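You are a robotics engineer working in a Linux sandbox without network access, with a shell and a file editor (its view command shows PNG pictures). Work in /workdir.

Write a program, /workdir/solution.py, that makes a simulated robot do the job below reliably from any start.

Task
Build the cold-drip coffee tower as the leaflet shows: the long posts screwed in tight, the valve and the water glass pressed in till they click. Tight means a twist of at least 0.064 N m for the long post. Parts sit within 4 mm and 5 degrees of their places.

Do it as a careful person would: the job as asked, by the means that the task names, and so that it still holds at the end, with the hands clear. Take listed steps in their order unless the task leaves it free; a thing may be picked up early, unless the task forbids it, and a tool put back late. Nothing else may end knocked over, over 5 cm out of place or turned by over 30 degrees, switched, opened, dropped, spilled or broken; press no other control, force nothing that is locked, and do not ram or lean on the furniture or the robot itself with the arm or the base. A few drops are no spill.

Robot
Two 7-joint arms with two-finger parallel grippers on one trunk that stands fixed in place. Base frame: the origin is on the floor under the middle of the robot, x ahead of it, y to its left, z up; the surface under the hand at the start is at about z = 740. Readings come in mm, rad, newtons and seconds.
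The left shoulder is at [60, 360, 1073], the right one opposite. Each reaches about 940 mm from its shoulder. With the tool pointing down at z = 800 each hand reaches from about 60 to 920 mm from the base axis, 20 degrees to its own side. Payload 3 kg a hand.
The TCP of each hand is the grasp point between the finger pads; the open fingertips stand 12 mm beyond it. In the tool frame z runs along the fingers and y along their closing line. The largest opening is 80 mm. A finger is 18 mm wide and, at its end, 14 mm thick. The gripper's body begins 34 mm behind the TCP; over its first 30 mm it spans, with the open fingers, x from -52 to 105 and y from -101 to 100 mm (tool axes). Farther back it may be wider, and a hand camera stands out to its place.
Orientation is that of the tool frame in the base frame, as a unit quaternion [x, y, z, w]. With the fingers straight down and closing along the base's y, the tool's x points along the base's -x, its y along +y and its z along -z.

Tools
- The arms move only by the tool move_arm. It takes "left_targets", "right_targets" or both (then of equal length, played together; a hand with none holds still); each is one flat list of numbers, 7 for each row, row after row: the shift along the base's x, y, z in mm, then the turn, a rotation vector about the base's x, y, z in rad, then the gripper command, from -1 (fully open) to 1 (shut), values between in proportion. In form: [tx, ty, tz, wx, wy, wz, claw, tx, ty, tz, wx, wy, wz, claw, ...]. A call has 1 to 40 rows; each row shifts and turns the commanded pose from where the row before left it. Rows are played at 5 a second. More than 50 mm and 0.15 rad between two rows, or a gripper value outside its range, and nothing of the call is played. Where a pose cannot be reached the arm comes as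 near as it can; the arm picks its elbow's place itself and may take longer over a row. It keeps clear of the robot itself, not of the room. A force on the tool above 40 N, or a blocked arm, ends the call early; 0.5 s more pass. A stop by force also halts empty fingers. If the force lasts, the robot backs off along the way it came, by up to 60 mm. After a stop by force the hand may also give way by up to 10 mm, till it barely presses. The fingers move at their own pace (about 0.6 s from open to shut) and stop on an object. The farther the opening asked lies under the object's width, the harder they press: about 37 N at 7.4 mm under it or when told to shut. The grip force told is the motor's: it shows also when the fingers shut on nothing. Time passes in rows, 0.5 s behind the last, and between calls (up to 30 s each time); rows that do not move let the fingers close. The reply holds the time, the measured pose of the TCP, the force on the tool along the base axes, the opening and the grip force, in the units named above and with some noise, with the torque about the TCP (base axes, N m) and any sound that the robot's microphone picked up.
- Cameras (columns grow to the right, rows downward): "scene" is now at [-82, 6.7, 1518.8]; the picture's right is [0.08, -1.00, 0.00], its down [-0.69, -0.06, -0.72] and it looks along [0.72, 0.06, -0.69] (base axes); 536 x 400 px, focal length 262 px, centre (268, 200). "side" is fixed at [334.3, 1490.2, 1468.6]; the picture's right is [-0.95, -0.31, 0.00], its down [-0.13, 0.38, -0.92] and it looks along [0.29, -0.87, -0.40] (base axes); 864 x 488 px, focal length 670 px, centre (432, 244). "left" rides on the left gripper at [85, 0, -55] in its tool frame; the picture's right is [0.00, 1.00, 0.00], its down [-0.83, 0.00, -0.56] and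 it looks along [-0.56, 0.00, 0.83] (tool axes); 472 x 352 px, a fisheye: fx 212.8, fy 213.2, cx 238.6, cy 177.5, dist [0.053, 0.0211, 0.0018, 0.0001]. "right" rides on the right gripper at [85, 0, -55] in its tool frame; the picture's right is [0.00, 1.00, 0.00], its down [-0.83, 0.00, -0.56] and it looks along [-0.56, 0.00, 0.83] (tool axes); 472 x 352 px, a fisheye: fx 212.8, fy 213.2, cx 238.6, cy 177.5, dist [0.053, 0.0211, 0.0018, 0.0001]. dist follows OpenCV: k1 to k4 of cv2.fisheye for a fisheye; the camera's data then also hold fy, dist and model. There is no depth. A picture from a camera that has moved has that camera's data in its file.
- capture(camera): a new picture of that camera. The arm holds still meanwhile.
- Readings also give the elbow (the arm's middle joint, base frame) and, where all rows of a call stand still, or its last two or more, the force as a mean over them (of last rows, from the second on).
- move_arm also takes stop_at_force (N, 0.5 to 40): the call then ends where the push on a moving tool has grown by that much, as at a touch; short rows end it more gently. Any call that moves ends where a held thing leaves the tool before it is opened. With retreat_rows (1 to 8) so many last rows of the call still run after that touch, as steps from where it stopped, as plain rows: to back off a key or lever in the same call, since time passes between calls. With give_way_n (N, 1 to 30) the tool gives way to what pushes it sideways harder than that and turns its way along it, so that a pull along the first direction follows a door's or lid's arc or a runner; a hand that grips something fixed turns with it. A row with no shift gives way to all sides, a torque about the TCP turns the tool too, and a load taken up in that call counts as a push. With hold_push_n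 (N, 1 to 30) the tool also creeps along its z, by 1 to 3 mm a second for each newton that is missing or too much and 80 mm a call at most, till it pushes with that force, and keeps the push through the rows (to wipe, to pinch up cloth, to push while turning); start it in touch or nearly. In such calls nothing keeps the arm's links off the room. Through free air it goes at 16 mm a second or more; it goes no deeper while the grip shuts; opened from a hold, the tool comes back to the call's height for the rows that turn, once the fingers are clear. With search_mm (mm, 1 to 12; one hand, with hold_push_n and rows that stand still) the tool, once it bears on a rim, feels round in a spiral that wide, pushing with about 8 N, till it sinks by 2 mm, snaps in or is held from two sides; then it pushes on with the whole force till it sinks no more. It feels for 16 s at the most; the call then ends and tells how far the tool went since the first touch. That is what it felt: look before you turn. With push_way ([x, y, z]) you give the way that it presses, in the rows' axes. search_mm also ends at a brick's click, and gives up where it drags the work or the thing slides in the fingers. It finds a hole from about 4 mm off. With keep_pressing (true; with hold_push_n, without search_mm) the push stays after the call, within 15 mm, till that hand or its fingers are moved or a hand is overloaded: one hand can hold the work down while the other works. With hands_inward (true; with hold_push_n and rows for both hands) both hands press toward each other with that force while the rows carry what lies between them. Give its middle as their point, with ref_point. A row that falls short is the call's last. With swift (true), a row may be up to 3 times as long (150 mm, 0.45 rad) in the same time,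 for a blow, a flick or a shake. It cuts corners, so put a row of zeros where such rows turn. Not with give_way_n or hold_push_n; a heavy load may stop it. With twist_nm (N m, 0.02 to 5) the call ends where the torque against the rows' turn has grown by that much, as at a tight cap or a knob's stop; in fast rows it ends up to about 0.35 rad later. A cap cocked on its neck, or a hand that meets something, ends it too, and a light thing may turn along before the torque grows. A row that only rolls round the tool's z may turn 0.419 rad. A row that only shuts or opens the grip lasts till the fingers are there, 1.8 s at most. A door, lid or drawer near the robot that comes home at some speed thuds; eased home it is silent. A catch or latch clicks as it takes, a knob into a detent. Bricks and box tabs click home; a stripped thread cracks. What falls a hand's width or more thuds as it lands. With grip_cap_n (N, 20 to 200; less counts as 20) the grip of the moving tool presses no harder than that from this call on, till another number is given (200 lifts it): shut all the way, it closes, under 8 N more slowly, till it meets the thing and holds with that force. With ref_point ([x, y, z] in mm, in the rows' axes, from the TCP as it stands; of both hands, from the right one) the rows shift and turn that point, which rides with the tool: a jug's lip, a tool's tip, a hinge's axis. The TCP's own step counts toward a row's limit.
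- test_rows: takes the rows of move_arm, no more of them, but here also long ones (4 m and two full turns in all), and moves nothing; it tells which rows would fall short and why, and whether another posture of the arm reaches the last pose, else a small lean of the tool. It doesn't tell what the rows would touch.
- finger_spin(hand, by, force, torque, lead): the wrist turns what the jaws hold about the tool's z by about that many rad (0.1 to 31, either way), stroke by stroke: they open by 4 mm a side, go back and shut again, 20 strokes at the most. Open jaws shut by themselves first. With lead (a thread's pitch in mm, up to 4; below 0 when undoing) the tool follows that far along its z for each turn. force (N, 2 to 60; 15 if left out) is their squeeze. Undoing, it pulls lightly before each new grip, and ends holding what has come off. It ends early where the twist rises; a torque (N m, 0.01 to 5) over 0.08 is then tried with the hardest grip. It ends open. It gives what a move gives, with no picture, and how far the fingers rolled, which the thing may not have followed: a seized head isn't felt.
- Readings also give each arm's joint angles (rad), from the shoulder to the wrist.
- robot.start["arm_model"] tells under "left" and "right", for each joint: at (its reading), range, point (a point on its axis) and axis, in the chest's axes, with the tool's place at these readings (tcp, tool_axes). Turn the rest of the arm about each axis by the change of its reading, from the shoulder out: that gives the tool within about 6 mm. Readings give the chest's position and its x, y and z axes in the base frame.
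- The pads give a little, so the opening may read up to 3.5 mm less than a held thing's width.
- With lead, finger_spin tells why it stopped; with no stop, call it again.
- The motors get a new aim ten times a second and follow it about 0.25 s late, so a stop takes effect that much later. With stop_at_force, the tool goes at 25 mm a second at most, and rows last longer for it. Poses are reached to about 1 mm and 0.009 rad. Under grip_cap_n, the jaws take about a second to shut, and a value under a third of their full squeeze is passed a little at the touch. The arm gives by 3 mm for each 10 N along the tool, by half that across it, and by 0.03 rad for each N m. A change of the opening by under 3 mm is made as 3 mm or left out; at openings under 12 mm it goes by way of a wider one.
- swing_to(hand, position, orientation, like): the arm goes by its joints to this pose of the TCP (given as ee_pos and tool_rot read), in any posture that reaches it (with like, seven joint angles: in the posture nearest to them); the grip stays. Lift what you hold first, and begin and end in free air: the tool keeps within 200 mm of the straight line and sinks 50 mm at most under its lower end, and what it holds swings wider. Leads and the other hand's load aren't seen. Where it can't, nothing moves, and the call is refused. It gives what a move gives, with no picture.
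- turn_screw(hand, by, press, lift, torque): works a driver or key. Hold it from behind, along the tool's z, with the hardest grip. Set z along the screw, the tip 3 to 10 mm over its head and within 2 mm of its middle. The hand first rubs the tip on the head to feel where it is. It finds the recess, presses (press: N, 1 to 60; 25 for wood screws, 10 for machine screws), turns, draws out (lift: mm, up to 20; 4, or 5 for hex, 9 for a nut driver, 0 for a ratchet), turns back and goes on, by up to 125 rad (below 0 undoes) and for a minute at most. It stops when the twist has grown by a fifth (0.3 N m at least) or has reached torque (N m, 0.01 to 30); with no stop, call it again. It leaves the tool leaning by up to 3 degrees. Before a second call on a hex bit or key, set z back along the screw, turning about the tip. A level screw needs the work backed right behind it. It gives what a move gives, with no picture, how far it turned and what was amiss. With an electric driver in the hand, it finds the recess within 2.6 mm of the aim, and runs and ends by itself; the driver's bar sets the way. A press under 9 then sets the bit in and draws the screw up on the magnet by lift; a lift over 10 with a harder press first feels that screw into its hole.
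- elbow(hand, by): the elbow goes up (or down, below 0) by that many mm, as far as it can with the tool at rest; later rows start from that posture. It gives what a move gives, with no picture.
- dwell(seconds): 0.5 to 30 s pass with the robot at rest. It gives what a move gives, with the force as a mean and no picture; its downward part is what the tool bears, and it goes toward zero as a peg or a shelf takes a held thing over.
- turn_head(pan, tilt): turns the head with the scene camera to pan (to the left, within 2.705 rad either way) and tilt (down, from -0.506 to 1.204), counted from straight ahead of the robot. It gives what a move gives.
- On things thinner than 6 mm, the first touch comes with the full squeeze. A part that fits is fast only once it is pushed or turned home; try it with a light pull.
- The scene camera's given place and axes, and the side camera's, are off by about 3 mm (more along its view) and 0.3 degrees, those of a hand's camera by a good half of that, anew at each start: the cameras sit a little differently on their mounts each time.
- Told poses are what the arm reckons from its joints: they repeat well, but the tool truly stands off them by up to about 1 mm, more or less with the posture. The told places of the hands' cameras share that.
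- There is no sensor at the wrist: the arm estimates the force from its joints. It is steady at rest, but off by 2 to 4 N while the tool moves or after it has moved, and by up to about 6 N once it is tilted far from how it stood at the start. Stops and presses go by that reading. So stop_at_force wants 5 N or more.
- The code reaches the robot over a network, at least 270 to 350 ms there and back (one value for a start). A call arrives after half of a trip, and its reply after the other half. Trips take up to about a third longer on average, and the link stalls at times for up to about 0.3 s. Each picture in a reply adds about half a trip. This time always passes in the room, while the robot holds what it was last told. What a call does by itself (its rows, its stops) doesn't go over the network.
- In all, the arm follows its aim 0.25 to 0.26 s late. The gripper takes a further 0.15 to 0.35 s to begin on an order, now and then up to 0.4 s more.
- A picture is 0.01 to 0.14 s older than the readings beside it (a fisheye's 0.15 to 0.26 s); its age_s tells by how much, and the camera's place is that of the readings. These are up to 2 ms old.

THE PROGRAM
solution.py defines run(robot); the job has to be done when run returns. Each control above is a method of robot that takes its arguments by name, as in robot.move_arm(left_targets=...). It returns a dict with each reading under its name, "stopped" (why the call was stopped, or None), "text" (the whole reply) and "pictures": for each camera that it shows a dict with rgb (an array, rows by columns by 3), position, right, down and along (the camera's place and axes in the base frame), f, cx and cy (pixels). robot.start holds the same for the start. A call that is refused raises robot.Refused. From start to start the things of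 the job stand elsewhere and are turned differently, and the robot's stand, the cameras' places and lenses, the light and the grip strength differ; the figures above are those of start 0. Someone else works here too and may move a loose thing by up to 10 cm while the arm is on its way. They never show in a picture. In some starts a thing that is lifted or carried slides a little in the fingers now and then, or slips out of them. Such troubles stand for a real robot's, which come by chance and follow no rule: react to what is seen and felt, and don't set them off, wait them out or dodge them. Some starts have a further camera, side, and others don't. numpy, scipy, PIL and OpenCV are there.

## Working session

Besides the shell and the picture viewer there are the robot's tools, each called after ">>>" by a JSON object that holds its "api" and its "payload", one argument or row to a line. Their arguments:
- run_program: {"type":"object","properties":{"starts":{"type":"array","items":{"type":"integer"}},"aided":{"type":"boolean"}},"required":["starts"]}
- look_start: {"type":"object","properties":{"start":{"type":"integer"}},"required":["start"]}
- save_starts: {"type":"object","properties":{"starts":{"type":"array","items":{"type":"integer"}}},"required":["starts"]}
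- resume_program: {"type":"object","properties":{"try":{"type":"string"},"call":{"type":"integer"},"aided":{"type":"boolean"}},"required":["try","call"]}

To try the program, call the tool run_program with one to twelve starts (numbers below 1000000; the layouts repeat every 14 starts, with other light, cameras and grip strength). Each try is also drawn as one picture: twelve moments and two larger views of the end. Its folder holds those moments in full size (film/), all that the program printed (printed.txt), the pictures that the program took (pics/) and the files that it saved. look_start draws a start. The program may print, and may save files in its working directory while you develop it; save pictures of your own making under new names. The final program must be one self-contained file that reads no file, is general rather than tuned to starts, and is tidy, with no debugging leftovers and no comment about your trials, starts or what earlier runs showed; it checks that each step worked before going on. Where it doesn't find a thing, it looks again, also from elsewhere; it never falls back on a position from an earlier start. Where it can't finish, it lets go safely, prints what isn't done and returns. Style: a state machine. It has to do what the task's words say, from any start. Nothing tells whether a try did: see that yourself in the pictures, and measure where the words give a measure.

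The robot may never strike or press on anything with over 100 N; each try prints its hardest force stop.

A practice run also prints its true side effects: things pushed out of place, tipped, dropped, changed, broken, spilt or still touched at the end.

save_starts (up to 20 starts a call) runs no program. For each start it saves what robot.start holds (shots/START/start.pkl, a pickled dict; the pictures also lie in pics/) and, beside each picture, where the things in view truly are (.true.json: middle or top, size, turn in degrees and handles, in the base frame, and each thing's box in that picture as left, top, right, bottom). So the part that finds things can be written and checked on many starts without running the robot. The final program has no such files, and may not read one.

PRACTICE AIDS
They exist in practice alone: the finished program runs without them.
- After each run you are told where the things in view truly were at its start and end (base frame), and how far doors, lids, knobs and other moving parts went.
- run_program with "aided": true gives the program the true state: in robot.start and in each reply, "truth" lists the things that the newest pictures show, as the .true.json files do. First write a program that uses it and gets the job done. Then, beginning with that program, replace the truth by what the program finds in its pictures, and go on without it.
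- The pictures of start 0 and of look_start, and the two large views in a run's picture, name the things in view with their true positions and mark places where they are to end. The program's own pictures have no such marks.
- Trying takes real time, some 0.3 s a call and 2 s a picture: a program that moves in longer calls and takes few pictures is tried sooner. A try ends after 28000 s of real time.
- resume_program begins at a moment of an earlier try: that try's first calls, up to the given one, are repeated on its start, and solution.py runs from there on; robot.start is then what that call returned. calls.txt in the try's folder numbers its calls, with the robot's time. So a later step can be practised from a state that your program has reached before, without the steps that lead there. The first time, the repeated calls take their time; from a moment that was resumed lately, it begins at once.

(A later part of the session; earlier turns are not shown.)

View /workdir/v/a.png

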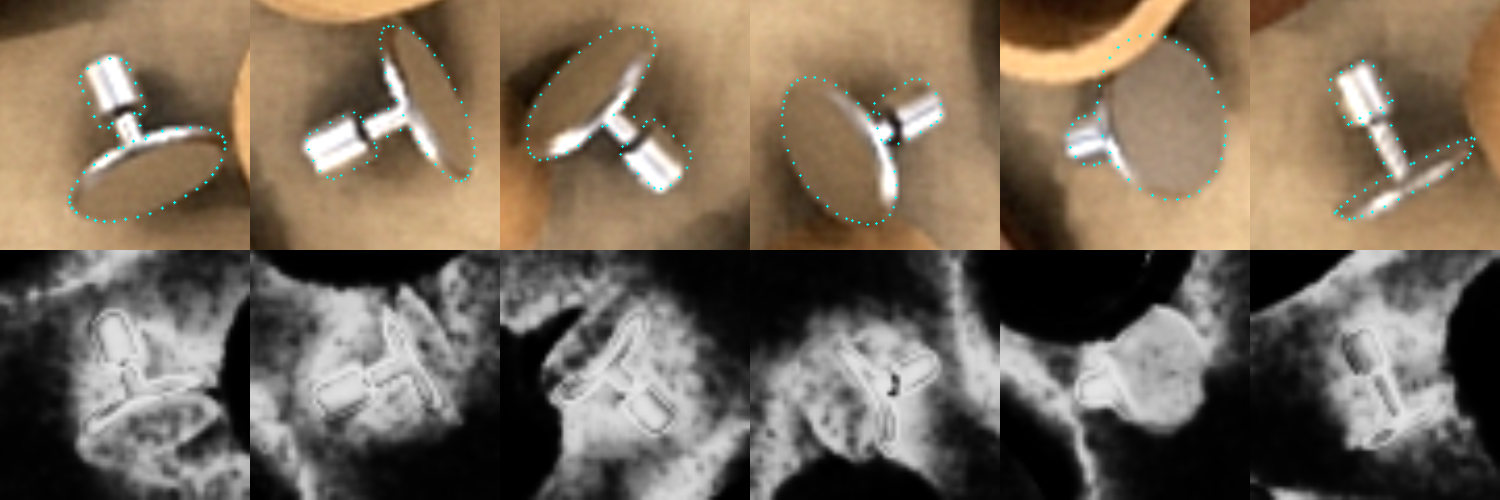

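```bash
cd /workdir; ls; wc -l src/*; ls dev | head -80; cat mk.sh
```

```text
dev
mk.sh
nt.sh
pics
py
rs.sh
runs
sec.sh
shots
solution.py
src
start0
v
    86 src/s0_base.py
   233 src/s1_shapes.py
    57 src/s2_scene.py
   446 src/s3_vision.py
   218 src/s4_world.py
   183 src/s5_arm.py
   236 src/s6_plan.py
   162 src/s7_hand.py
   507 src/s8_job.py
  2128 total
cam.py
cc.py
cv.py
data.py
dims.py
e1.py
e2.py
e3.py
e4.py
e5.py
e6.py
e7.py
e8.py
ed.py
gmm.py
gv.py
harness.py
held.py
heldv.py
hq.py
hv.py
kin.py
lab.py
lib0.py
lib1.py
mkheld.py
mont.py
par.sh
prof.py
pv.py
render.py
slid.py
slid.sh
slid2.py
slid3.py
slid4.py
slips.py
t1.py
t10.py
t11.py
t12.py
t13.py
t14.py
t15.py
t16.py
t17.py
t18.py
t19.py
t2.py
t20.py
t3.py
t4.py
t5.py
t6.py
t7.py
t8.py
t9.py
t_arm.py
t_kin.py
train.py
truth.py
undef.py
x1.py
x2.py
x3.py
#!/bin/bash
# mk.sh clean      -> clean solution.py
# mk.sh [dev/x.py] -> with harness (and that experiment)
cd /workdir
if [ "$1" = clean ]; then cat src/s*.py | grep -v '# DEBUG$' > solution.py; else cat src/s*.py dev/harness.py "$@" > solution.py; fi
python3 -m py_compile solution.py && rm -rf __pycache__ && wc -l solution.py
```

```bash
cd /workdir; cat src/s0_base.py src/s1_shapes.py src/s2_scene.py
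```

```text
"""Builds the cold-drip coffee tower.

The hand cameras find the parts by fitting models of them to the pictures. A planner picks a grip that
suits both where a part lies and where it goes, and lays the part down in between if there is none.
A state machine takes the leaflet's steps in turn and checks each before the next. Units: mm, rad, N.
"""
import math
from collections import Counter
from contextlib import suppress
from functools import cache, cached_property
from itertools import combinations, pairwise, product
from operator import itemgetter
from typing import NamedTuple

import cv2
import numpy as np
from numpy.linalg import inv, norm
from scipy.sparse.csgraph import dijkstra
from scipy.spatial.transform import Rotation

# ---------------------------------------------------------------------------------------------- geometry

X, Y, Z = np.eye(3)


def unit(v):
    v = np.asarray(v, float)
    return v / np.maximum(norm(v, axis=-1, keepdims=True), 1e-12)


def mul(R, v):
    return (R @ np.asarray(v, float)[..., None])[..., 0]


def turn(axis, angle):
    """Rotation matrices about one unit axis, for an array of angles."""
    k = np.array([[0, -axis[2], axis[1]], [axis[2], 0, -axis[0]], [-axis[1], axis[0], 0]])
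    angle = np.asarray(angle, float)[..., None, None]
    return np.eye(3) + np.sin(angle) * k + (1 - np.cos(angle)) * (k @ k)


def spin(rotvec):
    return Rotation.from_rotvec(rotvec).as_matrix()


def rotvec(R):
    return Rotation.from_matrix(R).as_rotvec()


def frame(p=(0, 0, 0), R=np.eye(3)):
    """4 x 4 poses from places and rotation matrices."""
    p, R = np.asarray(p, float), np.asarray(R, float)
    T = np.zeros(np.broadcast_shapes(p.shape[:-1], R.shape[:-2]) + (4, 4))
    T[..., :3, :3], T[..., :3, 3], T[..., 3, 3] = R, p, 1
    return T


def place(T, points):
    """Points (n, 3) given in the frames T (..., 4, 4), as (..., n, 3)."""
    return np.asarray(points) @ T[..., :3, :3].swapaxes(-1, -2) + T[..., None, :3, 3]


def axes(z, towards=X):
    """Rotation matrices with this z axis and the x axis as near to `towards` as it can be."""
    z = unit(z)
    y = unit(np.cross(z, np.asarray(towards, float) + [0, 1e-5, 2e-5]))
    return np.stack([np.cross(y, z), y, np.broadcast_to(z, y.shape)], -1)


def grid(*ranges):
    return np.stack(np.meshgrid(*ranges, indexing='ij'), -1).reshape(-1, len(ranges))


def span(low, high, step):
    return np.linspace(low, high, max(1, math.ceil(abs(high - low) / step - 1e-9)) + 1)


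def angle_between(u, v):
    return np.arccos(np.clip((unit(u) * unit(v)).sum(-1), -1, 1))


def angle_about(axis, u, v):
    """The turn about an axis that takes u towards v."""
    return np.arctan2(np.cross(u, v) @ axis, (u * v).sum(-1) - (u @ axis) * (v @ axis))


# ------------------------------------------------------------------------------------------------ shapes

WOOD, BIRCH, WALNUT, BRASS, GLASS, STEEL, WHITE, BLACK, FLOOR, CLOTH, GROUNDS, HOLE, INK = range(13)
FAMILY = np.array([WOOD, BIRCH, WALNUT, BRASS, GLASS, GLASS, GLASS, BLACK, FLOOR, CLOTH, BLACK, BLACK, GLASS])


class Round:
    """A solid of revolution about z. Its profile runs outward, up and inward through corners
    (radius, height, material of the face that follows). `lines` are thin rings drawn round it."""
    CELL, MARGIN = 0.5, 30

    def __init__(self, *profile, lines=()):
        self.a, self.lines = np.array(profile, float)[:, :2], lines
        self.b = np.roll(self.a, -1, 0)
        self.material = np.array([corner[2] for corner in profile])
        self.normal = unit((self.b - self.a)[:, ::-1] * [1, -1])
        self.faces = np.flatnonzero(self.a[:, 0] + self.b[:, 0] > 0)
        self.low, self.high = np.array([0, self.a[:, 1].min() - self.MARGIN]), self.a.max(0) + self.MARGIN

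    @cached_property
    def table(self):
        """Signed distance and nearest material over a grid of radius and height."""
        ranges = [np.arange(low, high + self.CELL, self.CELL) for low, high in zip(self.low, self.high)]
        q = grid(*ranges)[:, None] + 1e-4
        a, d = self.a[self.faces], (self.b - self.a)[self.faces]
        t = np.clip(((q - a) * d).sum(-1) / (d * d).sum(-1), 0, 1)
        gap = norm(q - a - t[..., None] * d, axis=-1)
        t = (q[..., 1] - a[:, 1]) / (d[:, 1] + 1e-9)
        inside = ((t > 0) & (t < 1) & (a[:, 0] + t * d[:, 0] > q[..., 0])).sum(1) % 2
        size = [len(r) for r in ranges]
        return (gap.min(1) * (1 - 2 * inside)).reshape(size), self.material[self.faces][gap.argmin(1)].reshape(size)

    def probe(self, P):
        """Signed distance and nearest material at the points P."""
        r, z = np.hypot(P[..., 0], P[..., 1]), P[..., 2]
        near_r, near_z = np.minimum(r, self.high[0]), np.clip(z, self.low[1], self.high[1])
        cell = (near_r / self.CELL + 0.5).astype(int), ((near_z - self.low[1]) / self.CELL + 0.5).astype(int)
        return self.table[0][cell] + np.hypot(r - near_r, z - near_z), self.table[1][cell]

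    def surface(self, step):
        rings = []
        for a, b in zip(self.a[self.faces], self.b[self.faces]):
            for t in span(0, 1, step / norm(b - a))[:-1]:
                r, z = a + t * (b - a)
                angle = span(0, 2 * np.pi, min(step / max(r, 0.1), 1))[:-1]
                rings.append(np.c_[r * np.cos(angle), r * np.sin(angle), np.full(len(angle), z)])
        return np.concatenate(rings)

    def edges(self, eye, step):
        """Outlines and borders of materials seen from eye, as rows of point, tangent, outward way, material."""
        rows, aside, bearing = [], math.hypot(eye[0], eye[1]), math.atan2(eye[1], eye[0])

        def radial(angle, r, z):
            return np.stack(np.broadcast_arrays(r * np.cos(angle), r * np.sin(angle), z), -1)

        for i in self.faces:
            (r, z), (nr, nz), along = self.a[i], self.normal[i], self.b[i] - self.a[i]
            if r > 0:
                angle = bearing + span(0, 2 * np.pi, min(step / r, 0.5))[:-1]
                P, before, after = radial(angle, r, z), radial(angle, *self.normal[i - 1]), radial(angle, nr, nz)
                sees_before, sees_after = (((eye - P) * n).sum(1) > 0 for n in (before, after))
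                convex = self.normal[i - 1] @ along < -1e-6
                outline = (sees_before != sees_after) & convex
                border = sees_before & sees_after & (self.material[i - 1] != self.material[i])
                way = np.where(outline[:, None], before + after, radial(angle, *along))
                material = np.where(sees_before, self.material[i - 1], self.material[i])
                rows.append(np.c_[P, radial(angle + np.pi / 2, 1, 0), way, material][outline | border])
            cos = (nr * r - nz * (eye[2] - z)) / (nr * aside) if nr > 0.01 and aside > 0 else 2
            if abs(cos) < 1:
                count = max(1, round(norm(along) / step))
                t = (np.arange(count) + 0.5) / count
                for angle in bearing + math.acos(cos) * np.array([-1, 1]):
                    same = np.r_[radial(angle, *along), radial(angle, nr, nz), self.material[i]]
                    rows.append(np.c_[radial(angle, r + t * along[0], z + t * along[1]), np.tile(same, (count, 1))])
        for r, z in self.lines:
            angle = bearing + span(-1, 1, 2 * step / r) * (aside > 2 * r)
            rows.append(np.c_[radial(angle, r, z), radial(angle + np.pi / 2, 1, 0), np.tile([*Z, INK], (len(angle), 1))])
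        return np.concatenate(rows)


class Block:
    """A box between two corners. Only the rim of its top face is looked for."""

    def __init__(self, low, high, material=BLACK):
        self.low, self.high, self.material = np.array(low, float), np.array(high, float), material

    def probe(self, P):
        q = np.abs(P - (self.low + self.high) / 2) - (self.high - self.low) / 2
        return norm(np.maximum(q, 0), axis=-1) + np.minimum(q.max(-1), 0), np.full(q.shape[:-1], self.material)

    def surface(self, step):
        ranges = [span(low, high, step) for low, high in zip(self.low, self.high)]
        return np.concatenate([grid(*[r[[0, -1]] if i == k else r for i, r in enumerate(ranges)]) for k in range(3)])

    def edges(self, eye, step):
        (x0, y0, _), (x1, y1, z) = self.low, self.high
        corners, rows = np.array([[x0, y0, z], [x1, y0, z], [x1, y1, z], [x0, y1, z]]), []
        for a, b in zip(corners, np.roll(corners, -1, 0)):
            t = span(0, 1, 2 * step / norm(b - a))[1:-1, None]
            same = np.r_[b - a, np.cross(unit(b - a), Z), self.material]
            rows.append(np.c_[a + t * (b - a), np.tile(same, (len(t), 1))])
        return np.concatenate(rows)


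class Model:
    """A rigid body: a main solid and further ones at offsets. Its origin is the middle of its foot."""

    def __init__(self, main, *others):
        self.pieces = [(main, np.zeros(3))] + [(solid, np.array(at, float)) for solid, at in others]
        self.rounds = [piece for piece in self.pieces if isinstance(piece[0], Round)]
        self.skins, self.templates = {}, {}
        points = self.surface(12)
        self.middle = (points.min(0) + points.max(0)) / 2 * (Z if isinstance(main, Round) else 1)
        self.radius = norm(points - self.middle, axis=1).max()

    def distance(self, P, pieces=None):
        return np.min([solid.probe(P - at)[0] for solid, at in pieces or self.pieces], 0)

    def material(self, P):
        gaps, materials = zip(*(solid.probe(P - at) for solid, at in self.pieces))
        return np.choose(np.argmin(gaps, 0), materials)

    def surface(self, step):
        if step not in self.skins:
            self.skins[step] = np.concatenate([solid.surface(step) + at for solid, at in self.pieces])
        return self.skins[step]

    def edges(self, eye, step):
        """Points, tangents, outward ways and inner materials of the edges that the body doesn't hide itself."""
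        rows = np.concatenate([solid.edges(eye - at, step) + np.r_[at, [0] * 7] for solid, at in self.pieces])
        P, tangent = rows[:, :3], unit(rows[:, 3:6])
        back = unit(eye - P)
        out = unit(np.cross(tangent, back))
        out *= np.sign((out * rows[:, 6:9]).sum(1))[:, None]
        ticks = np.geomspace(2.5, min(2 * self.radius, 150), 24)
        gaps = self.distance((P + 0.8 * out * (rows[:, 9:] != INK))[:, None] + ticks[:, None] * back[:, None])
        seen = (gaps.min(1) > -0.3) & (gaps[:, 1:] + gaps[:, :-1] > np.diff(ticks) - 1.5).all(1)
        return P[seen], tangent[seen], out[seen], rows[seen, 9].astype(int)

    def template(self, degrees):
        """How the main solid looks from this far off its axis, on the side of x: points about the middle
        and their materials, first within the outline and then as many just outside it."""
        if degrees not in self.templates:
            solid, cell, count = self.pieces[0][0], max(self.radius / 28, 1), 90
            view = turn(Y, math.radians(degrees))
            ticks, depths = np.arange(-36, 37) * cell, span(self.radius, -self.radius, 1)
            P = (grid(ticks, ticks, depths) @ view.T).reshape(len(ticks) ** 2, -1, 3)
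            gap, material = solid.probe(P + self.middle)
            hit, nearest = gap.min(1) < 0.2, gap.min(1)
            first = np.arange(len(P)), np.where(hit, (gap < 0.2).argmax(1), gap.argmin(1))
            rng = np.random.default_rng(0)
            shown = material[first][hit]
            rarity = np.bincount(shown)[shown] ** -0.4
            inner = rng.choice(np.flatnonzero(hit), count, p=rarity / rarity.sum())
            outer = rng.choice(np.flatnonzero((nearest > cell) & (nearest < 3 * cell + 3)), count)
            chosen = np.r_[inner, outer]
            self.templates[degrees] = P[first][chosen], material[first][chosen]
        return self.templates[degrees]


def ring(outer, inner, height, material):
    return Round((inner, 0, material), (outer, 0, material), (outer, height, material), (inner, height, HOLE))


def holder(outer, inner, height):
    return Round((0, -1, WOOD), (outer, -1, WOOD), (outer, height, WOOD), (inner, height, HOLE), (inner, 0.5, HOLE),
                 (0, 0.5, HOLE))


def spot(radius):
    """The dark mouth of a hole."""
    return Round((0, -0.2, HOLE), (radius, -0.2, HOLE), (radius, 0, HOLE), (0, 0, HOLE))


def circle_of_three(z, start=0.0):
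    return [np.array([62 * math.cos(a), 62 * math.sin(a), z]) for a in start + np.arange(3) * 2 * np.pi / 3]


def post(stud_radius, stud, metal, length):
    return Model(Round((0, 0, metal), (stud_radius, 0, metal), (stud_radius, stud, BRASS), (7.2, stud, BRASS),
                       (7.2, length - 13.4, BRASS), (3.35, length - 13.4, STEEL), (3.35, length - 3, STEEL),
                       (2.1, length, STEEL), (0, length, STEEL)))


BASE = Model(Round((0, 0, WALNUT), (80, 0, WALNUT), (80, 18.1, WALNUT), (30.2, 18.1, HOLE), (30.2, 11.2, WOOD),
                   (0, 11.2, WOOD)), *[(spot(4.95), at) for at in circle_of_three(18.1)])
CUP_SHELF = Model(ring(75.7, 26.05, 11.2, WALNUT), *[(spot(3.9), at) for at in circle_of_three(11.2)],
                  *[(ring(9.9, 4.7, 10.6, BRASS), at) for at in circle_of_three(11.2, np.pi / 3)])
TOP_SHELF = Model(Round((8.7, 0, WALNUT), (75.7, 0, WALNUT), (75.7, 11.2, WALNUT), (19, 11.2, BRASS), (19, 24.1, BRASS),
                        (8.7, 24.1, HOLE)), *[(spot(4), at) for at in circle_of_three(11.2)])
LONG_POST, SHORT_POST = post(5, 11.2, STEEL, 136), post(4, 15.8, BRASS, 88)
FLASK = Model(Round((0, 0, GLASS), (26, 0, GLASS), (29, 2.5, GLASS), (29, 28.9, WHITE), (29, 37.5, GLASS),
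                    (29, 44.3, GLASS), (19.8, 59, GLASS), (19.8, 72.1, GLASS), (17.1, 72.1, GLASS), (17.1, 59, GLASS),
                    (26.5, 44, GLASS), (26.5, 4, GLASS), (0, 4, GLASS)))
CUP = Model(Round((0, 0, GLASS), (4.1, 0, GLASS), (4.3, 9, GLASS), (25, 20.6, GLASS), (25, 46.1, GLASS),
                  (29.4, 46.1, GLASS), (29.4, 50.1, GLASS), (25, 50.1, GLASS), (25, 66, GLASS), (22.3, 66, GLASS),
                  (22.3, 49.2, GROUNDS), (0, 49.2, GROUNDS)))
SCREEN = Model(Round((0, 0, STEEL), (18, 0, STEEL), (20.4, 2.6, STEEL), (3, 2.6, STEEL), (3, 21.3, STEEL),
                     (6.45, 21.3, STEEL), (6.45, 33.3, STEEL), (0, 34, STEEL)))
VALVE = Model(Round((0, 0, STEEL), (1.7, 0, STEEL), (2.5, 10, STEEL), (8.3, 15.5, STEEL), (8.3, 40, BLACK),
                    (14.8, 40, BLACK), (14.8, 55.8, BLACK), (5.8, 55.8, BLACK), (5.8, 44, BLACK), (0, 44, BLACK)))
WATER_GLASS = Model(Round((0, 0, BRASS), (3.7, 0, BRASS), (5.6, 3, BRASS), (5.6, 10.9, GLASS), (24, 19.7, GLASS),
                          (29, 32.4, GLASS), (29, 79, GLASS), (26.5, 79, GLASS), (26.5, 33, GLASS), (22, 22, GLASS),
                          (0, 14, GLASS), lines=[(29, z) for z in (40, 50, 60, 70)]))
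LID = Model(Round((0, 0, WALNUT), (23.8, 0, WALNUT), (23.8, 6.7, WALNUT), (29.4, 6.7, WALNUT), (29.4, 11.2, WALNUT),
                  (8, 14.2, BRASS), (8, 29, BRASS), (0, 29, BRASS)))


class Thing:
    """A model at a pose."""

    def __init__(self, name, model, T=None):
        self.name, self.model, self.T = name, model, T

    @cached_property
    def middle(self):
        return place(self.T, [self.model.middle])[0]

    @cached_property
    def top(self):
        return place(self.T, self.model.surface(12))[:, 2].max()

    @property
    def axis(self):
        return self.T[:3, 2]

    def at(self, T):
        return Thing(self.name, self.model, T)

    def distance(self, P):
        return self.model.distance((P - self.T[:3, 3]) @ self.T[:3, :3])


TABLE_Z = 740.0
TABLE = Model(Block((0, -596, -40), (700, 596, 0), WOOD))
LEAFLET, LEAFLET_LEAN = Model(Block((0, -207, -6), (303, 207, 0), WHITE)), turn(Y, math.radians(-61))
POST_SEATS = {LONG_POST: [(-80, y, 11.5) for y in (-15, 45, 105)], SHORT_POST: [(x, -90, 11.5) for x in (-12, 43, 98)]}
SHELF_SEATS, CUP_SEAT = {CUP_SHELF: (40, 49, 22), TOP_SHELF: (55, -47, 22)}, (-90, 5, 13)


def board(shelf, *holders):
    """A board with two slats, on which a shelf lies at first, and with holders for other parts."""
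    slats = [(Block((-30, y - 4, -12), (30, y + 4, 0), WOOD), SHELF_SEATS[shelf]) for y in (-45, 45)]
    return Model(Block((-140, -135, 0), (140, 135, 10), BIRCH), *slats, *holders)


POST_BOARD = board(CUP_SHELF, *[(holder(12, 5.5, 12.5), (x, y, 10)) for x, y, _ in POST_SEATS[LONG_POST]],
                   *[(holder(12, 5, 17.5), (x, y, 10)) for x, y, _ in POST_SEATS[SHORT_POST]])
GLASS_BOARD = board(TOP_SHELF, (holder(33.3, 25.8, 48.2), (*CUP_SEAT[:2], 10)), (holder(15.5, 8.5, 40), (-10, 97, 10)),
                    (holder(12.4, 6.2, 12.7), (85, 90, 10)))

LONG_POSTS, SHORT_POSTS = ([f'{kind} post {k}' for k in (1, 2, 3)] for kind in ('long', 'short'))
# A long post's thread: its length, its pitch, the turn through which it surely runs free, and the twist when tight.
THREAD, PITCH, FREE_RUN, TIGHT = 5.0, 1.25, 21.5, 0.13


class Step(NamedTuple):
    """A part's seat in the frame of the base, the parts that take it, how deep it goes into them, how far off it
    may be and still go in, and whether it has to be pressed till it clicks."""
    seat: np.ndarray
    supports: list
    depth: float
    play: float
    clicks: bool = False


STEPS = {'flask': Step(frame(11.2 * Z), ['base'], 7, 2),
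         **{name: Step(frame(at), ['base'], 11.2, 0.6) for name, at in zip(LONG_POSTS, circle_of_three(6.9))},
         'cup shelf': Step(frame(129.5 * Z), LONG_POSTS, 13.4, 1.3),
         'grounds cup': Step(frame(94.6 * Z), ['cup shelf'], 30, 2),
         'drip screen': Step(frame(143.8 * Z), ['grounds cup'], 17, 1.6),
         **{name: Step(frame(at), ['cup shelf'], 15.8, 0.7)
            for name, at in zip(SHORT_POSTS, circle_of_three(135.5, np.pi / 3))},
         'top shelf': Step(frame(210.2 * Z, turn(Z, np.pi / 3)), SHORT_POSTS, 13.4, 1.3),
         'valve': Step(frame(194.4 * Z), ['top shelf'], 31, 2, clicks=True),
         'water glass': Step(frame(239.2 * Z), ['valve'], 11, 1.5, clicks=True),
         'lid': Step(frame(311.4 * Z), ['water glass'], 6.7, 2)}

# The hand, in the tool's frame: its widest opening, the one under which it is empty, and its pads' corners in x and z.
FULL_GAP, SHUT_GAP, PAD = 80.0, 1.5, np.array([[-9, -5], [9, 12]])


def hand_blocks(gap):
    blocks = [Block((-21, -102, -112), (21, 102, -34)), Block((-52, -17, -79), (-20, 17, -42))]
    for inner, outer, low, high in ((0, 14, -5, 12), (1, 21, -14, -5), (4, 27, -34, -14)):
        blocks += [Block((-9, gap / 2 + inner, low), (9, gap / 2 + outer, high)),
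                   Block((-9, -gap / 2 - outer, low), (9, -gap / 2 - inner, high))]
    return blocks
```

```bash
cd /workdir; cat src/s3_vision.py
```

```text
# ------------------------------------------------------------------------------------------------ vision

# Each material's look as a mix of (share, brightness, warmth, greenness, and the spread of these three),
# all as logarithms against the table top's colour.
COLOURS = {
    WOOD: [(0.90, -0.07, 0.73, 0.109, 0.21, 0.09, 0.018), (0.10, 0.22, 0.40, 0.065, 0.17, 0.14, 0.023)],
    BIRCH: [(0.89, 0.11, 0.43, 0.101, 0.18, 0.07, 0.018), (0.11, -0.34, 0.49, 0.099, 0.34, 0.08, 0.018)],
    WALNUT: [(0.50, -0.73, 0.74, 0.009, 0.16, 0.11, 0.020), (0.34, -0.98, 0.95, 0.041, 0.19, 0.09, 0.026),
             (0.16, -0.28, 0.39, 0.001, 0.23, 0.14, 0.030)],
    BRASS: [(0.52, -0.93, 1.73, 0.387, 0.19, 0.13, 0.046), (0.30, -0.71, 1.37, 0.301, 0.27, 0.13, 0.050),
            (0.18, -0.31, 1.00, 0.240, 0.34, 0.17, 0.049)],
    GLASS: [(0.60, -0.09, 0.13, 0.098, 0.19, 0.08, 0.022), (0.40, -0.24, 0.23, 0.092, 0.17, 0.09, 0.021)],
    STEEL: [(0.57, -0.24, 0.24, 0.055, 0.23, 0.09, 0.018), (0.27, 0.31, 0.07, 0.043, 0.26, 0.09, 0.018),
            (0.15, -0.41, 0.49, 0.076, 0.17, 0.08, 0.019)],
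    WHITE: [(1.00, 0.27, 0.18, 0.060, 0.21, 0.09, 0.018)],
    BLACK: [(0.65, -1.41, 0.18, 0.015, 0.41, 0.13, 0.028), (0.35, -1.89, 0.33, -0.016, 0.26, 0.19, 0.046)],
    FLOOR: [(0.76, -0.15, 0.56, 0.047, 0.26, 0.11, 0.018), (0.24, -1.12, 0.15, 0.048, 0.46, 0.56, 0.055)],
    CLOTH: [(0.64, -0.46, 0.51, -0.088, 0.47, 0.14, 0.056), (0.36, -0.98, 1.05, -0.335, 0.44, 0.24, 0.118)],
    GROUNDS: [(1.00, -1.70, 0.51, -0.056, 0.20, 0.09, 0.033)],
    HOLE: [(0.64, -2.18, 0.51, -0.078, 0.20, 0.24, 0.057), (0.36, -1.58, 1.06, 0.036, 0.21, 0.16, 0.071)],
    INK: [(1.00, -0.60, -0.10, 0.030, 0.30, 0.20, 0.040)],
}
FAR = 1e4


def told_pose(picture):
    return frame(picture['position'], spin(rotvec(np.c_[picture['right'], picture['down'], picture['along']])))


class Eye:
    """One hand's camera: its lens, its colour balance, its told place on the tool and the correction of that."""

    def __init__(self, picture, tool):
        self.mount = inv(tool) @ told_pose(picture)
        self.focal, self.centre = np.array([picture['f'], picture['fy']]), np.array([picture['cx'], picture['cy']])
        self.dist, self.size = np.array(picture['dist']), np.array(picture['rgb'].shape[1::-1])
        self.fix, self.table_colour, self.hands = np.eye(4), np.array([0.66, 0.46, 0.27]), {}
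        self.shape = tuple(self.size[::-1] // 2)
        xy = (grid(np.arange(self.shape[0]), np.arange(self.shape[1]))[:, ::-1] * 2 + 0.5 - self.centre) / self.focal
        angles = np.linspace(0, 1.6, 200)
        angle = np.interp(norm(xy, axis=1), self.bend(angles), angles)
        self.rays = np.c_[unit(xy) * np.sin(angle)[:, None], np.cos(angle)]
        self.rim = angle > 1.06

    def bend(self, angle):
        k, a = self.dist, angle * angle
        return angle * (1 + a * (k[0] + a * (k[1] + a * (k[2] + a * k[3]))))

    def project(self, P):
        """Pixels and distances of points given in the camera's frame."""
        aside = np.maximum(np.hypot(P[..., 0], P[..., 1]), 1e-9)
        scale = self.bend(np.arctan2(aside, P[..., 2])) / aside
        return self.centre + self.focal * P[..., :2] * scale[..., None], np.hypot(aside, P[..., 2])

    def hand_depth(self, gap):
        """Distance to the own hand along each ray; nought outside the lens's circle."""
        gap = round(gap)
        if gap not in self.hands:
            T = self.mount @ self.fix
            rays, depth = self.rays @ T[:3, :3].T + 1e-9, np.where(self.rim, 0, FAR)
            for block in hand_blocks(gap):
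                a, b = (block.low - 2.5 - T[:3, 3]) / rays, (block.high + 2.5 - T[:3, 3]) / rays
                enter, leave = np.minimum(a, b).max(1), np.maximum(a, b).min(1)
                depth = np.where((enter < leave) & (enter > 0), np.minimum(depth, enter), depth)
            self.hands[gap] = depth
        return self.hands[gap]


class View:
    """A picture of a hand's camera. `held` is what the hand carried at the time."""

    def __init__(self, picture, eye, gap):
        self.eye, self.gap, self.rgb, self.traced, self.held = eye, gap, picture['rgb'], {}, []
        self.told = told_pose(picture)
        self.tool = self.told @ inv(eye.mount)

    @property
    def T(self):
        return self.told @ self.eye.fix

    @cached_property
    def tone(self):
        """Brightness, warmth and greenness of each pixel."""
        r, g, b = np.log(self.rgb / (255 * self.eye.table_colour) * [1.3, 1, 0.6] + 0.08).transpose(2, 0, 1)
        return np.stack([(r + g + b) / 3, r - b, g - (r + b) / 2], -1).astype(np.float32)

    @cached_property
    def materials(self):
        """For each material, how far each pixel looks like it rather than like anything else (0 to 1)."""
        tone = cv2.GaussianBlur(self.tone, (0, 0), 0.7).transpose(2, 0, 1).copy()
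        like = np.zeros((len(COLOURS),) + tone.shape[1:], np.float32)
        for material, mix in COLOURS.items():
            for share, *numbers in mix:
                off = sum(((tone[k] - numbers[k]) / numbers[k + 3]) ** 2 for k in range(3))
                like[material] += share / math.prod(numbers[3:]) * (1 + off / 8) ** -5.5
        usual = like.mean(0) + 0.15 * (like[WOOD] + like[BIRCH] + like[FLOOR]) + 0.01
        return like / (like + usual)

    def project(self, P):
        T = self.T
        return self.eye.project((P - T[:3, 3]) @ T[:3, :3])

    def pixel(self, uv, stride=1):
        """Row and column indices for these pixels."""
        col, row = (np.clip(uv[..., k] + 0.5, 0, self.eye.size[k] - 1).astype(int) // stride for k in range(2))
        return row, col

    def trace(self, thing):
        """The rays that meet the thing's round pieces, at what distance and on what material."""
        local, known = inv(thing.T) @ self.T, self.traced.get(thing.name)
        if known is None or np.abs(known[0] - local).max() > 1 or np.abs(known[0] - local)[:, :3].max() > 0.02:
            model, start = thing.model, local[:3, 3]
            rays, towards = self.eye.rays @ local[:3, :3].T, model.middle - start
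            along = rays @ towards
            half = model.radius ** 2 - towards @ towards + along ** 2
            live = np.flatnonzero((half > 0) & (along > -model.radius))
            reached, end = np.maximum(along - np.sqrt(np.abs(half)), 5), along + np.sqrt(np.abs(half))
            met = np.zeros(len(rays), bool)
            for _ in range(40 if model.rounds else 0):
                gap = model.distance(start + rays[live] * reached[live, None], model.rounds)
                reached[live] += np.maximum(gap, 0.6)
                met[live[gap < 0.4]] = True
                live = live[(gap >= 0.4) & (reached[live] < end[live])]
            material = model.material(start + rays[met] * reached[met, None])
            known = self.traced[thing.name] = local, np.flatnonzero(met), reached[met], material
        return known[1:]

    def cover(self, things):
        """Half-size pictures of the distance to the hand or the nearest of these things, and of what it is made."""
        depth = self.eye.hand_depth(self.gap).copy()
        family = np.zeros(len(depth), np.uint8)
        for thing in things + self.held:
            rays, distance, material = self.trace(thing)
            nearer = distance < depth[rays]
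            depth[rays[nearer]], family[rays[nearer]] = distance[nearer], FAMILY[material[nearer]]
        depth = depth.reshape(self.eye.shape).astype(np.float32)
        depth[[0, -1]] = depth[:, [0, -1]] = 0
        return cv2.erode(depth, np.ones((3, 3))), cv2.dilate(family.reshape(self.eye.shape), np.ones((3, 3)))

    def sight(self, P, cover, material=None):
        """Pixels of these points, and whether each is in sight and not in front of more of that material."""
        uv, distance = self.project(P)
        cell = self.pixel(uv, 2)
        seen = cover[0][cell] > distance - 4
        if material is not None:
            seen &= (cover[0][cell] == FAR) | (cover[1][cell] != FAMILY[material])
        return uv, seen

    def match(self, P, material, cover):
        """For sets of points (..., n, 3) whose first half should show a material and whose second half should not:
        each half's agreement, and the share of it that tells, as (2, ..., 2)."""
        uv, seen = self.sight(P, cover, material)
        agree = (2 * self.materials[(material,) + self.pixel(uv)] - 1) * seen
        halves = seen.shape[:-1] + (2, -1)
        return np.array([agree.reshape(halves).mean(-1) * [1, -1], seen.reshape(halves).mean(-1)])

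    def measure(self, thing, reach, cover):
        """Seeks the thing's edges within `reach` pixels. Gives for each its point, its outward way, how far out
        it was found (mm), pixels per mm, how clear it was (0 to 1) and its material."""
        T = thing.T
        eye = (inv(T) @ self.T)[:3, 3]
        step = max(3 * norm(eye - thing.model.middle) / self.eye.focal[0], 1.5)
        P, tangent, out, material = thing.model.edges(eye, step)
        P, tangent, out = place(T, P), tangent @ T[:3, :3].T, out @ T[:3, :3].T
        uv, seen = self.sight(P, cover)
        P, tangent, out, material, uv = P[seen], tangent[seen], out[seen], material[seen], uv[seen]
        if not len(P):
            return np.zeros((0, 10))
        along = unit(self.project(P + 0.3 * tangent)[0] - uv)
        across = along[:, ::-1] * [1, -1]
        scale = ((self.project(P + 0.3 * out)[0] - uv) * across).sum(1) / 0.3
        across, scale = across * np.sign(scale)[:, None], np.abs(scale)
        ticks = np.arange(-2 * reach - 6, 2 * reach + 7) / 2
        lines = uv[:, None] + ticks[:, None] * across[:, None]
        tone = sum(cv2.remap(self.tone, (lines + side * along[:, None]).astype(np.float32), None, cv2.INTER_CUBIC)
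                   for side in (-0.7, 0.7)) / 2
        tone = tone * [1, 1, 1.5] * np.exp(0.5 * tone[..., :1])
        slope = norm(tone[:, 6:-4] + tone[:, 7:-3] - tone[:, 4:-6] - tone[:, 3:-7], axis=-1) / 2
        inside = self.materials[(material[:, None],) + self.pixel(lines)]
        drop = (inside[:, :-12] + inside[:, 2:-10] - inside[:, 10:-2] - inside[:, 12:]) / 2
        drawn = material == INK
        slope[drawn], drop[drawn] = np.maximum((tone[:, :-10] + tone[:, 10:] - 2 * tone[:, 5:-5])[drawn] @ [1, 1, 0], 0), 0.5
        peak = (slope[:, 1:-1] >= slope[:, :-2]) & (slope[:, 1:-1] > slope[:, 2:])
        clear = peak * slope[:, 1:-1] / (slope[:, 1:-1] + 0.12) * np.clip(0.3 + drop, 0.05, 1)
        best = (clear * np.exp(-(ticks[6:-6] / reach) ** 2)).argmax(1)
        rows = np.arange(len(P))
        a, b, c = (slope[rows, best + k] for k in range(3))
        offset = ticks[6 + best] + np.clip((a - c) / np.minimum(a - 2 * b + c, -1e-6), -1, 1) / 4
        return np.c_[P, out, offset / scale, scale, clear[rows, best], material]


def twist(step, about):
    """The rigid motion for a shift (first three) and a turn about a point (last three)."""
    R = spin(step[3:])
    return frame(about + step[:3] - R @ about, R)


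def edge_terms(edges, about, reach):
    """Linear terms of a rigid motion about a point, the misfits and the weights, for measured edges."""
    P, out, offset, scale, clear = edges[:, :3], edges[:, 3:6], *edges[:, 6:9].T
    weight = clear * scale ** 2 / (1 + (offset * scale / (0.25 * reach)) ** 2) ** 2
    return np.c_[out, np.cross(P - about, out)], offset, weight


def fit(thing, views, others, spread, reaches=(6, 4, 3, 2, 2), along=()):
    """Moves a thing, and `along` with it, onto their edges in the views. `spread` is how far it may be off: along
    and about its own axes. Its outline may also seem a little swollen or shrunk. Gives the thing at its new pose
    and the share of the edges that were found there."""
    group, motion, moved = [thing, *along], np.eye(4), np.zeros(7)
    sights = [(member, view, view.cover(others + [t for t in group if t is not member])) for member in group for view in views]
    prior, basis = np.diag(0.6 / np.square([*spread, 0.15])), np.kron(np.eye(2), thing.T[:3, :3])
    for reach in reaches:
        edges = np.concatenate([view.measure(member.at(motion @ member.T), reach, cover) for member, view, cover in sights])
        edges[:, 6] -= moved[6] * (edges[:, 9] != INK)
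        for _ in range(3):
            middle = place(motion, [thing.middle])[0]
            J, offset, weight = edge_terms(edges, middle, reach)
            J = np.c_[J @ basis, edges[:, 9] != INK]
            step = np.linalg.solve(J.T * weight @ J + prior, J.T @ (weight * offset) - prior @ moved)
            moved += step
            edges[:, 6] -= J @ step
            motion = twist(basis @ step[:6], middle) @ motion
    found = np.minimum(edges[:, 8] / 0.35, 1) * np.exp(-edges[:, 6] ** 2 / (1.5 / edges[:, 7] ** 2 + 0.3))
    weight = (np.bincount(edges[:, 9].astype(int)) + 10.0)[edges[:, 9].astype(int)] ** -0.5
    return thing.at(motion @ thing.T), found @ weight / (weight.sum() + 1)


def rate(model, middles, ups, views, covers):
    """How well a round model with these middles and axes matches the views' colours (1 at best)."""
    total = np.zeros((2, len(middles), 2))
    for view, cover in zip(views, covers):
        back = view.T[:3, 3] - middles
        slant = np.round(np.degrees(angle_between(back, ups)) / 10).astype(int) * 10
        kinds, which = np.unique(slant, return_inverse=True)
        P, material = (np.array(rows)[which] for rows in zip(*map(model.template, kinds)))
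        nearness = (250 / np.maximum(norm(back, axis=1, keepdims=True), 150)) ** 2
        total += nearness * view.match(place(frame(middles, axes(ups, back)), P), material, cover)
    return total[0] / (total[1] + 0.2) @ [0.6, 0.4]


def best_views(point, views, things, count):
    """The nearest views that have this point in sight, and their covers."""
    around = point + 25 * np.r_[np.eye(3), -np.eye(3)[:2]]
    views = [view for view in views if view.sight(around, view.cover([]))[1].mean() > 0.5]
    views = sorted(views, key=lambda view: norm(view.T[:3, 3] - point))[:count]
    return views, [view.cover(things) for view in views]


def share_of(material, points, views, things, blur=5):
    """How far the views show this material at these points, where no known thing accounts for it."""
    total, sight = np.zeros(len(points)), np.zeros(len(points))
    for view in views:
        uv, seen = view.sight(points, view.cover(things), material)
        weight = seen * (300 / np.maximum(norm(points - view.T[:3, 3], axis=1), 200)) ** 2
        total += weight * cv2.blur(view.materials[material], (blur, blur))[view.pixel(uv)]
        sight += weight
    return total / (sight + 0.4)


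def peaks(points, score, count, apart):
    spots, score = [], score.copy()
    while len(spots) < count and score.max() > 0.15:
        spots.append(points[score.argmax()])
        score[norm((points - spots[-1])[:, :2], axis=1) < apart] = 0
    return spots


def foot(model, ups):
    """How far a round model reaches below its middle when its axis points these ways."""
    r, z = model.pieces[0][0].a.T
    return (r * np.hypot(ups[:, :1], ups[:, 1:2]) - (z - model.middle[2]) * ups[:, 2:]).max(1)


def climb(model, middles, ups, views, covers, flat):
    """Improves guesses at a round model's middle and axis by the views' colours. Gives the best unlike poses.
    `flat` keeps the guesses' height and axis."""
    rng, freedom = np.random.default_rng(0), np.array([[[1, 1, 0]], [[0, 0, 0]]]) if flat else 1
    for noise, count in ((5, 12), (4, 9), (3, 7), (2, 5), (1.2, 4), (0, 3)):
        middles[:, 2] = np.maximum(middles[:, 2], TABLE_Z - 1 + foot(model, ups))
        score, kept = rate(model, middles, ups, views, covers), []
        least = score.max() - 0.12 - 0.05 * noise
        while len(kept) < count and score.max() > least:
            kept.append(score.argmax())
            score[(ups @ ups[kept[-1]] > 0.88) & (norm(middles - middles[kept[-1]], axis=1) < 0.5 * model.radius)] = -9
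        again = np.repeat(kept, 30 if noise else 1)
        shake = rng.normal(size=(2, len(again), 3)) * noise * freedom * (np.arange(len(again)) % 30 > 0)[:, None]
        middles, ups = middles[again] + shake[0], unit(ups[again] + shake[1] * 1.5 / model.radius)
    return frame(middles - ups * model.middle[2], axes(ups))


def guesses(model, spot, height=None):
    """Middles and axes for a round model that stands or lies near a spot, or stands at a known height there."""
    rng, large = np.random.default_rng(0), model.radius > 75
    if height is not None:
        shifts = grid(span(-56, 56, 8), span(-56, 56, 8), [TABLE_Z + height + model.middle[2] - spot[2]])
        return spot + shifts, np.tile(Z, (len(shifts), 1))
    ups = unit(rng.normal(size=(400 if large else 1000, 3)))
    ups[:300 if large else 120], ups[-40:] = Z, -Z
    ups[:, 2] = np.abs(ups[:, 2]) if large else ups[:, 2]
    middles = spot + model.radius * (0.25 * rng.normal(size=ups.shape) + 0.3 * ups * rng.normal(size=(len(ups), 1)))
    if spot[2] < TABLE_Z + 100:
        middles[:, 2] = TABLE_Z + foot(model, ups) + rng.choice([0, 0, 5, 10, 10, 22, 22 if large else 2, 34], len(ups))
    return middles, ups


def turn_to_holes(thing, views, covers):
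    """Turns a disc about its axis till its holes and sockets lie where the views show them."""
    if len(thing.model.pieces) == 1:
        return thing
    marks = np.array([at + [0, 0, solid.a[:, 1].max()] for solid, at in thing.model.pieces[1:]])
    poses = thing.T @ frame(R=turn(Z, np.radians(np.arange(0, 120, 2))))
    score = np.zeros(len(poses))
    for view, cover in zip(views, covers):
        uv, seen = view.sight(place(poses, marks), cover)
        look = np.stack([-cv2.blur(view.tone[..., 0], (3, 3)), 2 * cv2.blur(view.materials[BRASS], (9, 9))])
        look = look[((np.arange(len(marks)) >= 3).astype(int),) + view.pixel(uv)]
        if seen.any():
            score += ((look - np.median(look[seen])) * seen).sum(1)
    return thing.at(poses[score.argmax()])


LOOSE, FLAT = (8, 8, 8, 0.2, 0.2, 0.1), (6, 6, 0.01, 1e-4, 1e-4, 0.1)
SURE, CERTAIN = 0.4, 0.6


def quality(thing, found, views, covers):
    """How sure it is that the thing is there: by its colours and by its edges."""
    return (rate(thing.model, thing.middle[None], thing.axis[None], views, covers)[0] + found) / 2


def polish(thing, sureness, views, covers, others, tries):
    """Shakes a doubtful pose and fits it anew, to get it out of a false fit. Gives the best, and how sure that is."""
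    rng = np.random.default_rng(0)
    for attempt in range(tries):
        if sureness > CERTAIN:
            break
        shake = twist(rng.normal(size=6) * np.repeat([2.5, 0.06 * (1 + attempt % 4)], 3), thing.middle)
        rival, found = fit(thing.at(shake @ thing.T), views, others, LOOSE, (4, 3, 2, 2))
        thing, sureness = max((thing, sureness), (rival, quality(rival, found, views, covers)), key=itemgetter(1))
    return thing, sureness


def best_pose(thing, middles, ups, views, others, flat=False):
    """The thing in the pose that suits the views best, starting from these guesses, and how sure that is."""
    near, covers = best_views(middles.mean(0), views, others, 6)
    poses = climb(thing.model, middles, ups, near, covers, flat) if near else []
    fitted = [fit(turn_to_holes(thing.at(T), near, covers), near, others, FLAT if flat else LOOSE) for T in poses]
    thing, sureness = max([(t, quality(t, found, near, covers)) for t, found in fitted] + [(thing, 0)], key=itemgetter(1))
    if flat or sureness < SURE - 0.05:
        return thing, sureness
    return polish(thing, sureness, near, covers, others, 4 + 24 // len(near))


def slips(held, gap, downs):
    """Poses in the tool's frame that a held thing may have come to between the fingers, and the kind of each: swung
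    or levered, slid, slid and swung, slid and levered, or (-1) not between the pads. The first is the pose it had."""
    count, rng = 2400, np.random.default_rng(0)
    slides, blends, swings, tilts = rng.uniform([-12, 0, 0, -0.3], [36, 1, 1, 0.3], (count, 4)).T * (np.arange(count) > 0)
    down, kind = unit((np.c_[blends, 1 - blends] @ downs) * [1, 0, 1]), np.arange(count) % 4
    swings *= np.clip(angle_about(Y, held.middle[None], down), -1, 1)
    poses = frame((slides * (kind > 0))[:, None] * down, turn(Y, np.choose(kind, [swings + tilts, 0, swings, tilts]))) @ held.T
    pads = [grid(span(*PAD[:, 0], 3), [side * gap / 2], span(*PAD[:, 1], 2.5)) for side in (-1, 1)]
    pinched = np.abs(np.mean([held.model.distance(place(inv(poses), pad)).min(1) for pad in pads], 0) + 0.8) < 1.8
    return poses, np.where(pinched, kind, -1)


def fit_held(thing, view, others, downs):
    """Finds a held thing anew, also where it has turned, slid or swung between the fingers. `downs` are the ways,
    in the tool's frame, in which its weight pulled at the last look and pulls now."""
    model, covers, spread = thing.model, [view.cover(others)], np.array([0.7, 0.5, 0.7, 0.005, 0.012, 0.01])

    def unlike(a, b):
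        return norm(place(a - b, [model.middle])[..., 0, :], axis=-1) + 30 * norm((a - b)[..., :3, 2], axis=-1)

    stayed, found = fit(thing, [view], others, spread)
    if len(model.pieces) > 1:
        turned = fit(turn_to_holes(stayed, [view], covers), [view], others, spread)
        stayed, found = max((stayed, found), turned, key=itemgetter(1))
    poses, kinds = slips(thing.at(inv(view.tool) @ thing.T), view.gap, downs)
    options = [(stayed if found > 0.3 else thing, max(found + 0.09, 0.45) if kinds[0] == 0 else 0)]
    if options[0][1] < 0.8:
        poses, best = view.tool @ poses, 0
        score = rate(model, place(poses, [model.middle])[:, 0], poses[:, :3, 2], [view], covers)
        for kind in (0, 1, 0, 1, 2, 3) * 3:
            kinds[unlike(poses, poses[best]) < 3.5] = -1
            if kind in kinds:
                best = np.where(kinds == kind, score, -9).argmax()
                slipped, share = fit(thing.at(poses[best]), [view], others, 1.5 * spread)
                options.append((slipped, share - 0.12 * (unlike(slipped.T, thing.T) < 7.5)))
    note('  held', found, [(round(float(q), 2), round(float(norm(t.middle - thing.middle)))) for t, q in sorted(options[1:], key=itemgetter(1))[-2:]]) if max(q for _, q in options) > options[0][1] or found < 0.45 else None  # DEBUG
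    return max(options, key=itemgetter(1))[0]


def slide(model, start, scatter, views, others):
    """Shifts and turns a block on the table, about `scatter` from a start, to where its top matches the views."""
    block, rng, covers = model.pieces[0][0], np.random.default_rng(0), [view.cover(others) for view in views]
    rim = block.edges(None, (block.high - block.low).sum() / 80)
    best, spread = start, np.array(scatter, float)
    for _ in range(7):
        band = np.clip(spread[0] / 2, 6, 50)
        points = np.concatenate([rim[:, :3] + rim[:, 6:9] * band * k for k in (-1.5, -0.5, 0.5, 1.5)])
        steps = rng.normal(size=(200, 3)) * spread * (np.arange(200) > 0)[:, None]
        poses = frame(best[:3, 3] + np.c_[steps[:, :2], np.zeros(200)], turn(Z, steps[:, 2]) @ best[:3, :3])
        P = place(poses, points)
        total = sum(view.match(P, np.array(block.material), cover) for view, cover in zip(views, covers))
        score = (total[0] / (total[1] + 0.5)).mean(-1)
        best, spread = poses[score.argmax()], spread * 0.55
    return best, score.max()


def balance(views):
    """Takes the table top's colour, in the views of one camera, as that camera's measure for all colours."""
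    colours = []
    for view in views:
        x, y, _ = view.tool[:3, 3]
        uv, seen = view.sight(grid(span(x - 150, x + 250, 8), span(y - 300, y + 300, 8), [TABLE_Z]), view.cover([]))
        colours.append(view.rgb[view.pixel(uv[seen])] + 1.0)
    colours = np.concatenate(colours)
    colours = colours[colours[:, 1] > np.percentile(colours[:, 1], 35)]
    warmth = colours[:, 0] / colours[:, 2]
    views[0].eye.table_colour = np.median(colours[warmth > np.percentile(warmth, 60)], 0) / 255


def calibrate(views, things, others):
    """Fits the place of one camera on its hand, together with things that lie flat at known heights."""
    eye, things, size = views[0].eye, list(things), 6 + 3 * len(things)
    prior, moved = np.diag(0.6 / np.square([2, 2, 2] + [0.004] * 3 + [8, 8, 0.1] * len(things))), np.zeros(size)
    for reach in (7, 5, 4, 3, 2, 2):
        normal, right = prior.copy(), -prior @ moved
        for view in views:
            for k, thing in enumerate(things):
                if norm(thing.middle - view.T[:3, 3]) < 450:
                    edges = view.measure(thing, reach, view.cover([t for t in others if t.name != thing.name]))
                    own, offset, weight = edge_terms(edges, thing.middle, reach)
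                    J = np.zeros((len(edges), size))
                    J[:, :6] = -edge_terms(edges, view.T[:3, 3], reach)[0] @ np.kron(np.eye(2), view.T[:3, :3])
                    J[:, 6 + 3 * k:9 + 3 * k] = own[:, [0, 1, 5]]
                    normal, right = normal + 0.1 * J.T * weight @ J, right + 0.1 * J.T @ (weight * offset)
        step = np.linalg.solve(normal, right)
        moved += step
        eye.fix = eye.fix @ twist(step[:6], np.zeros(3))
        things = [thing.at(twist(np.array([x, y, 0, 0, 0, yaw]), thing.middle) @ thing.T)
                  for thing, (x, y, yaw) in zip(things, step[6:].reshape(-1, 3))]
    eye.hands.clear()
```

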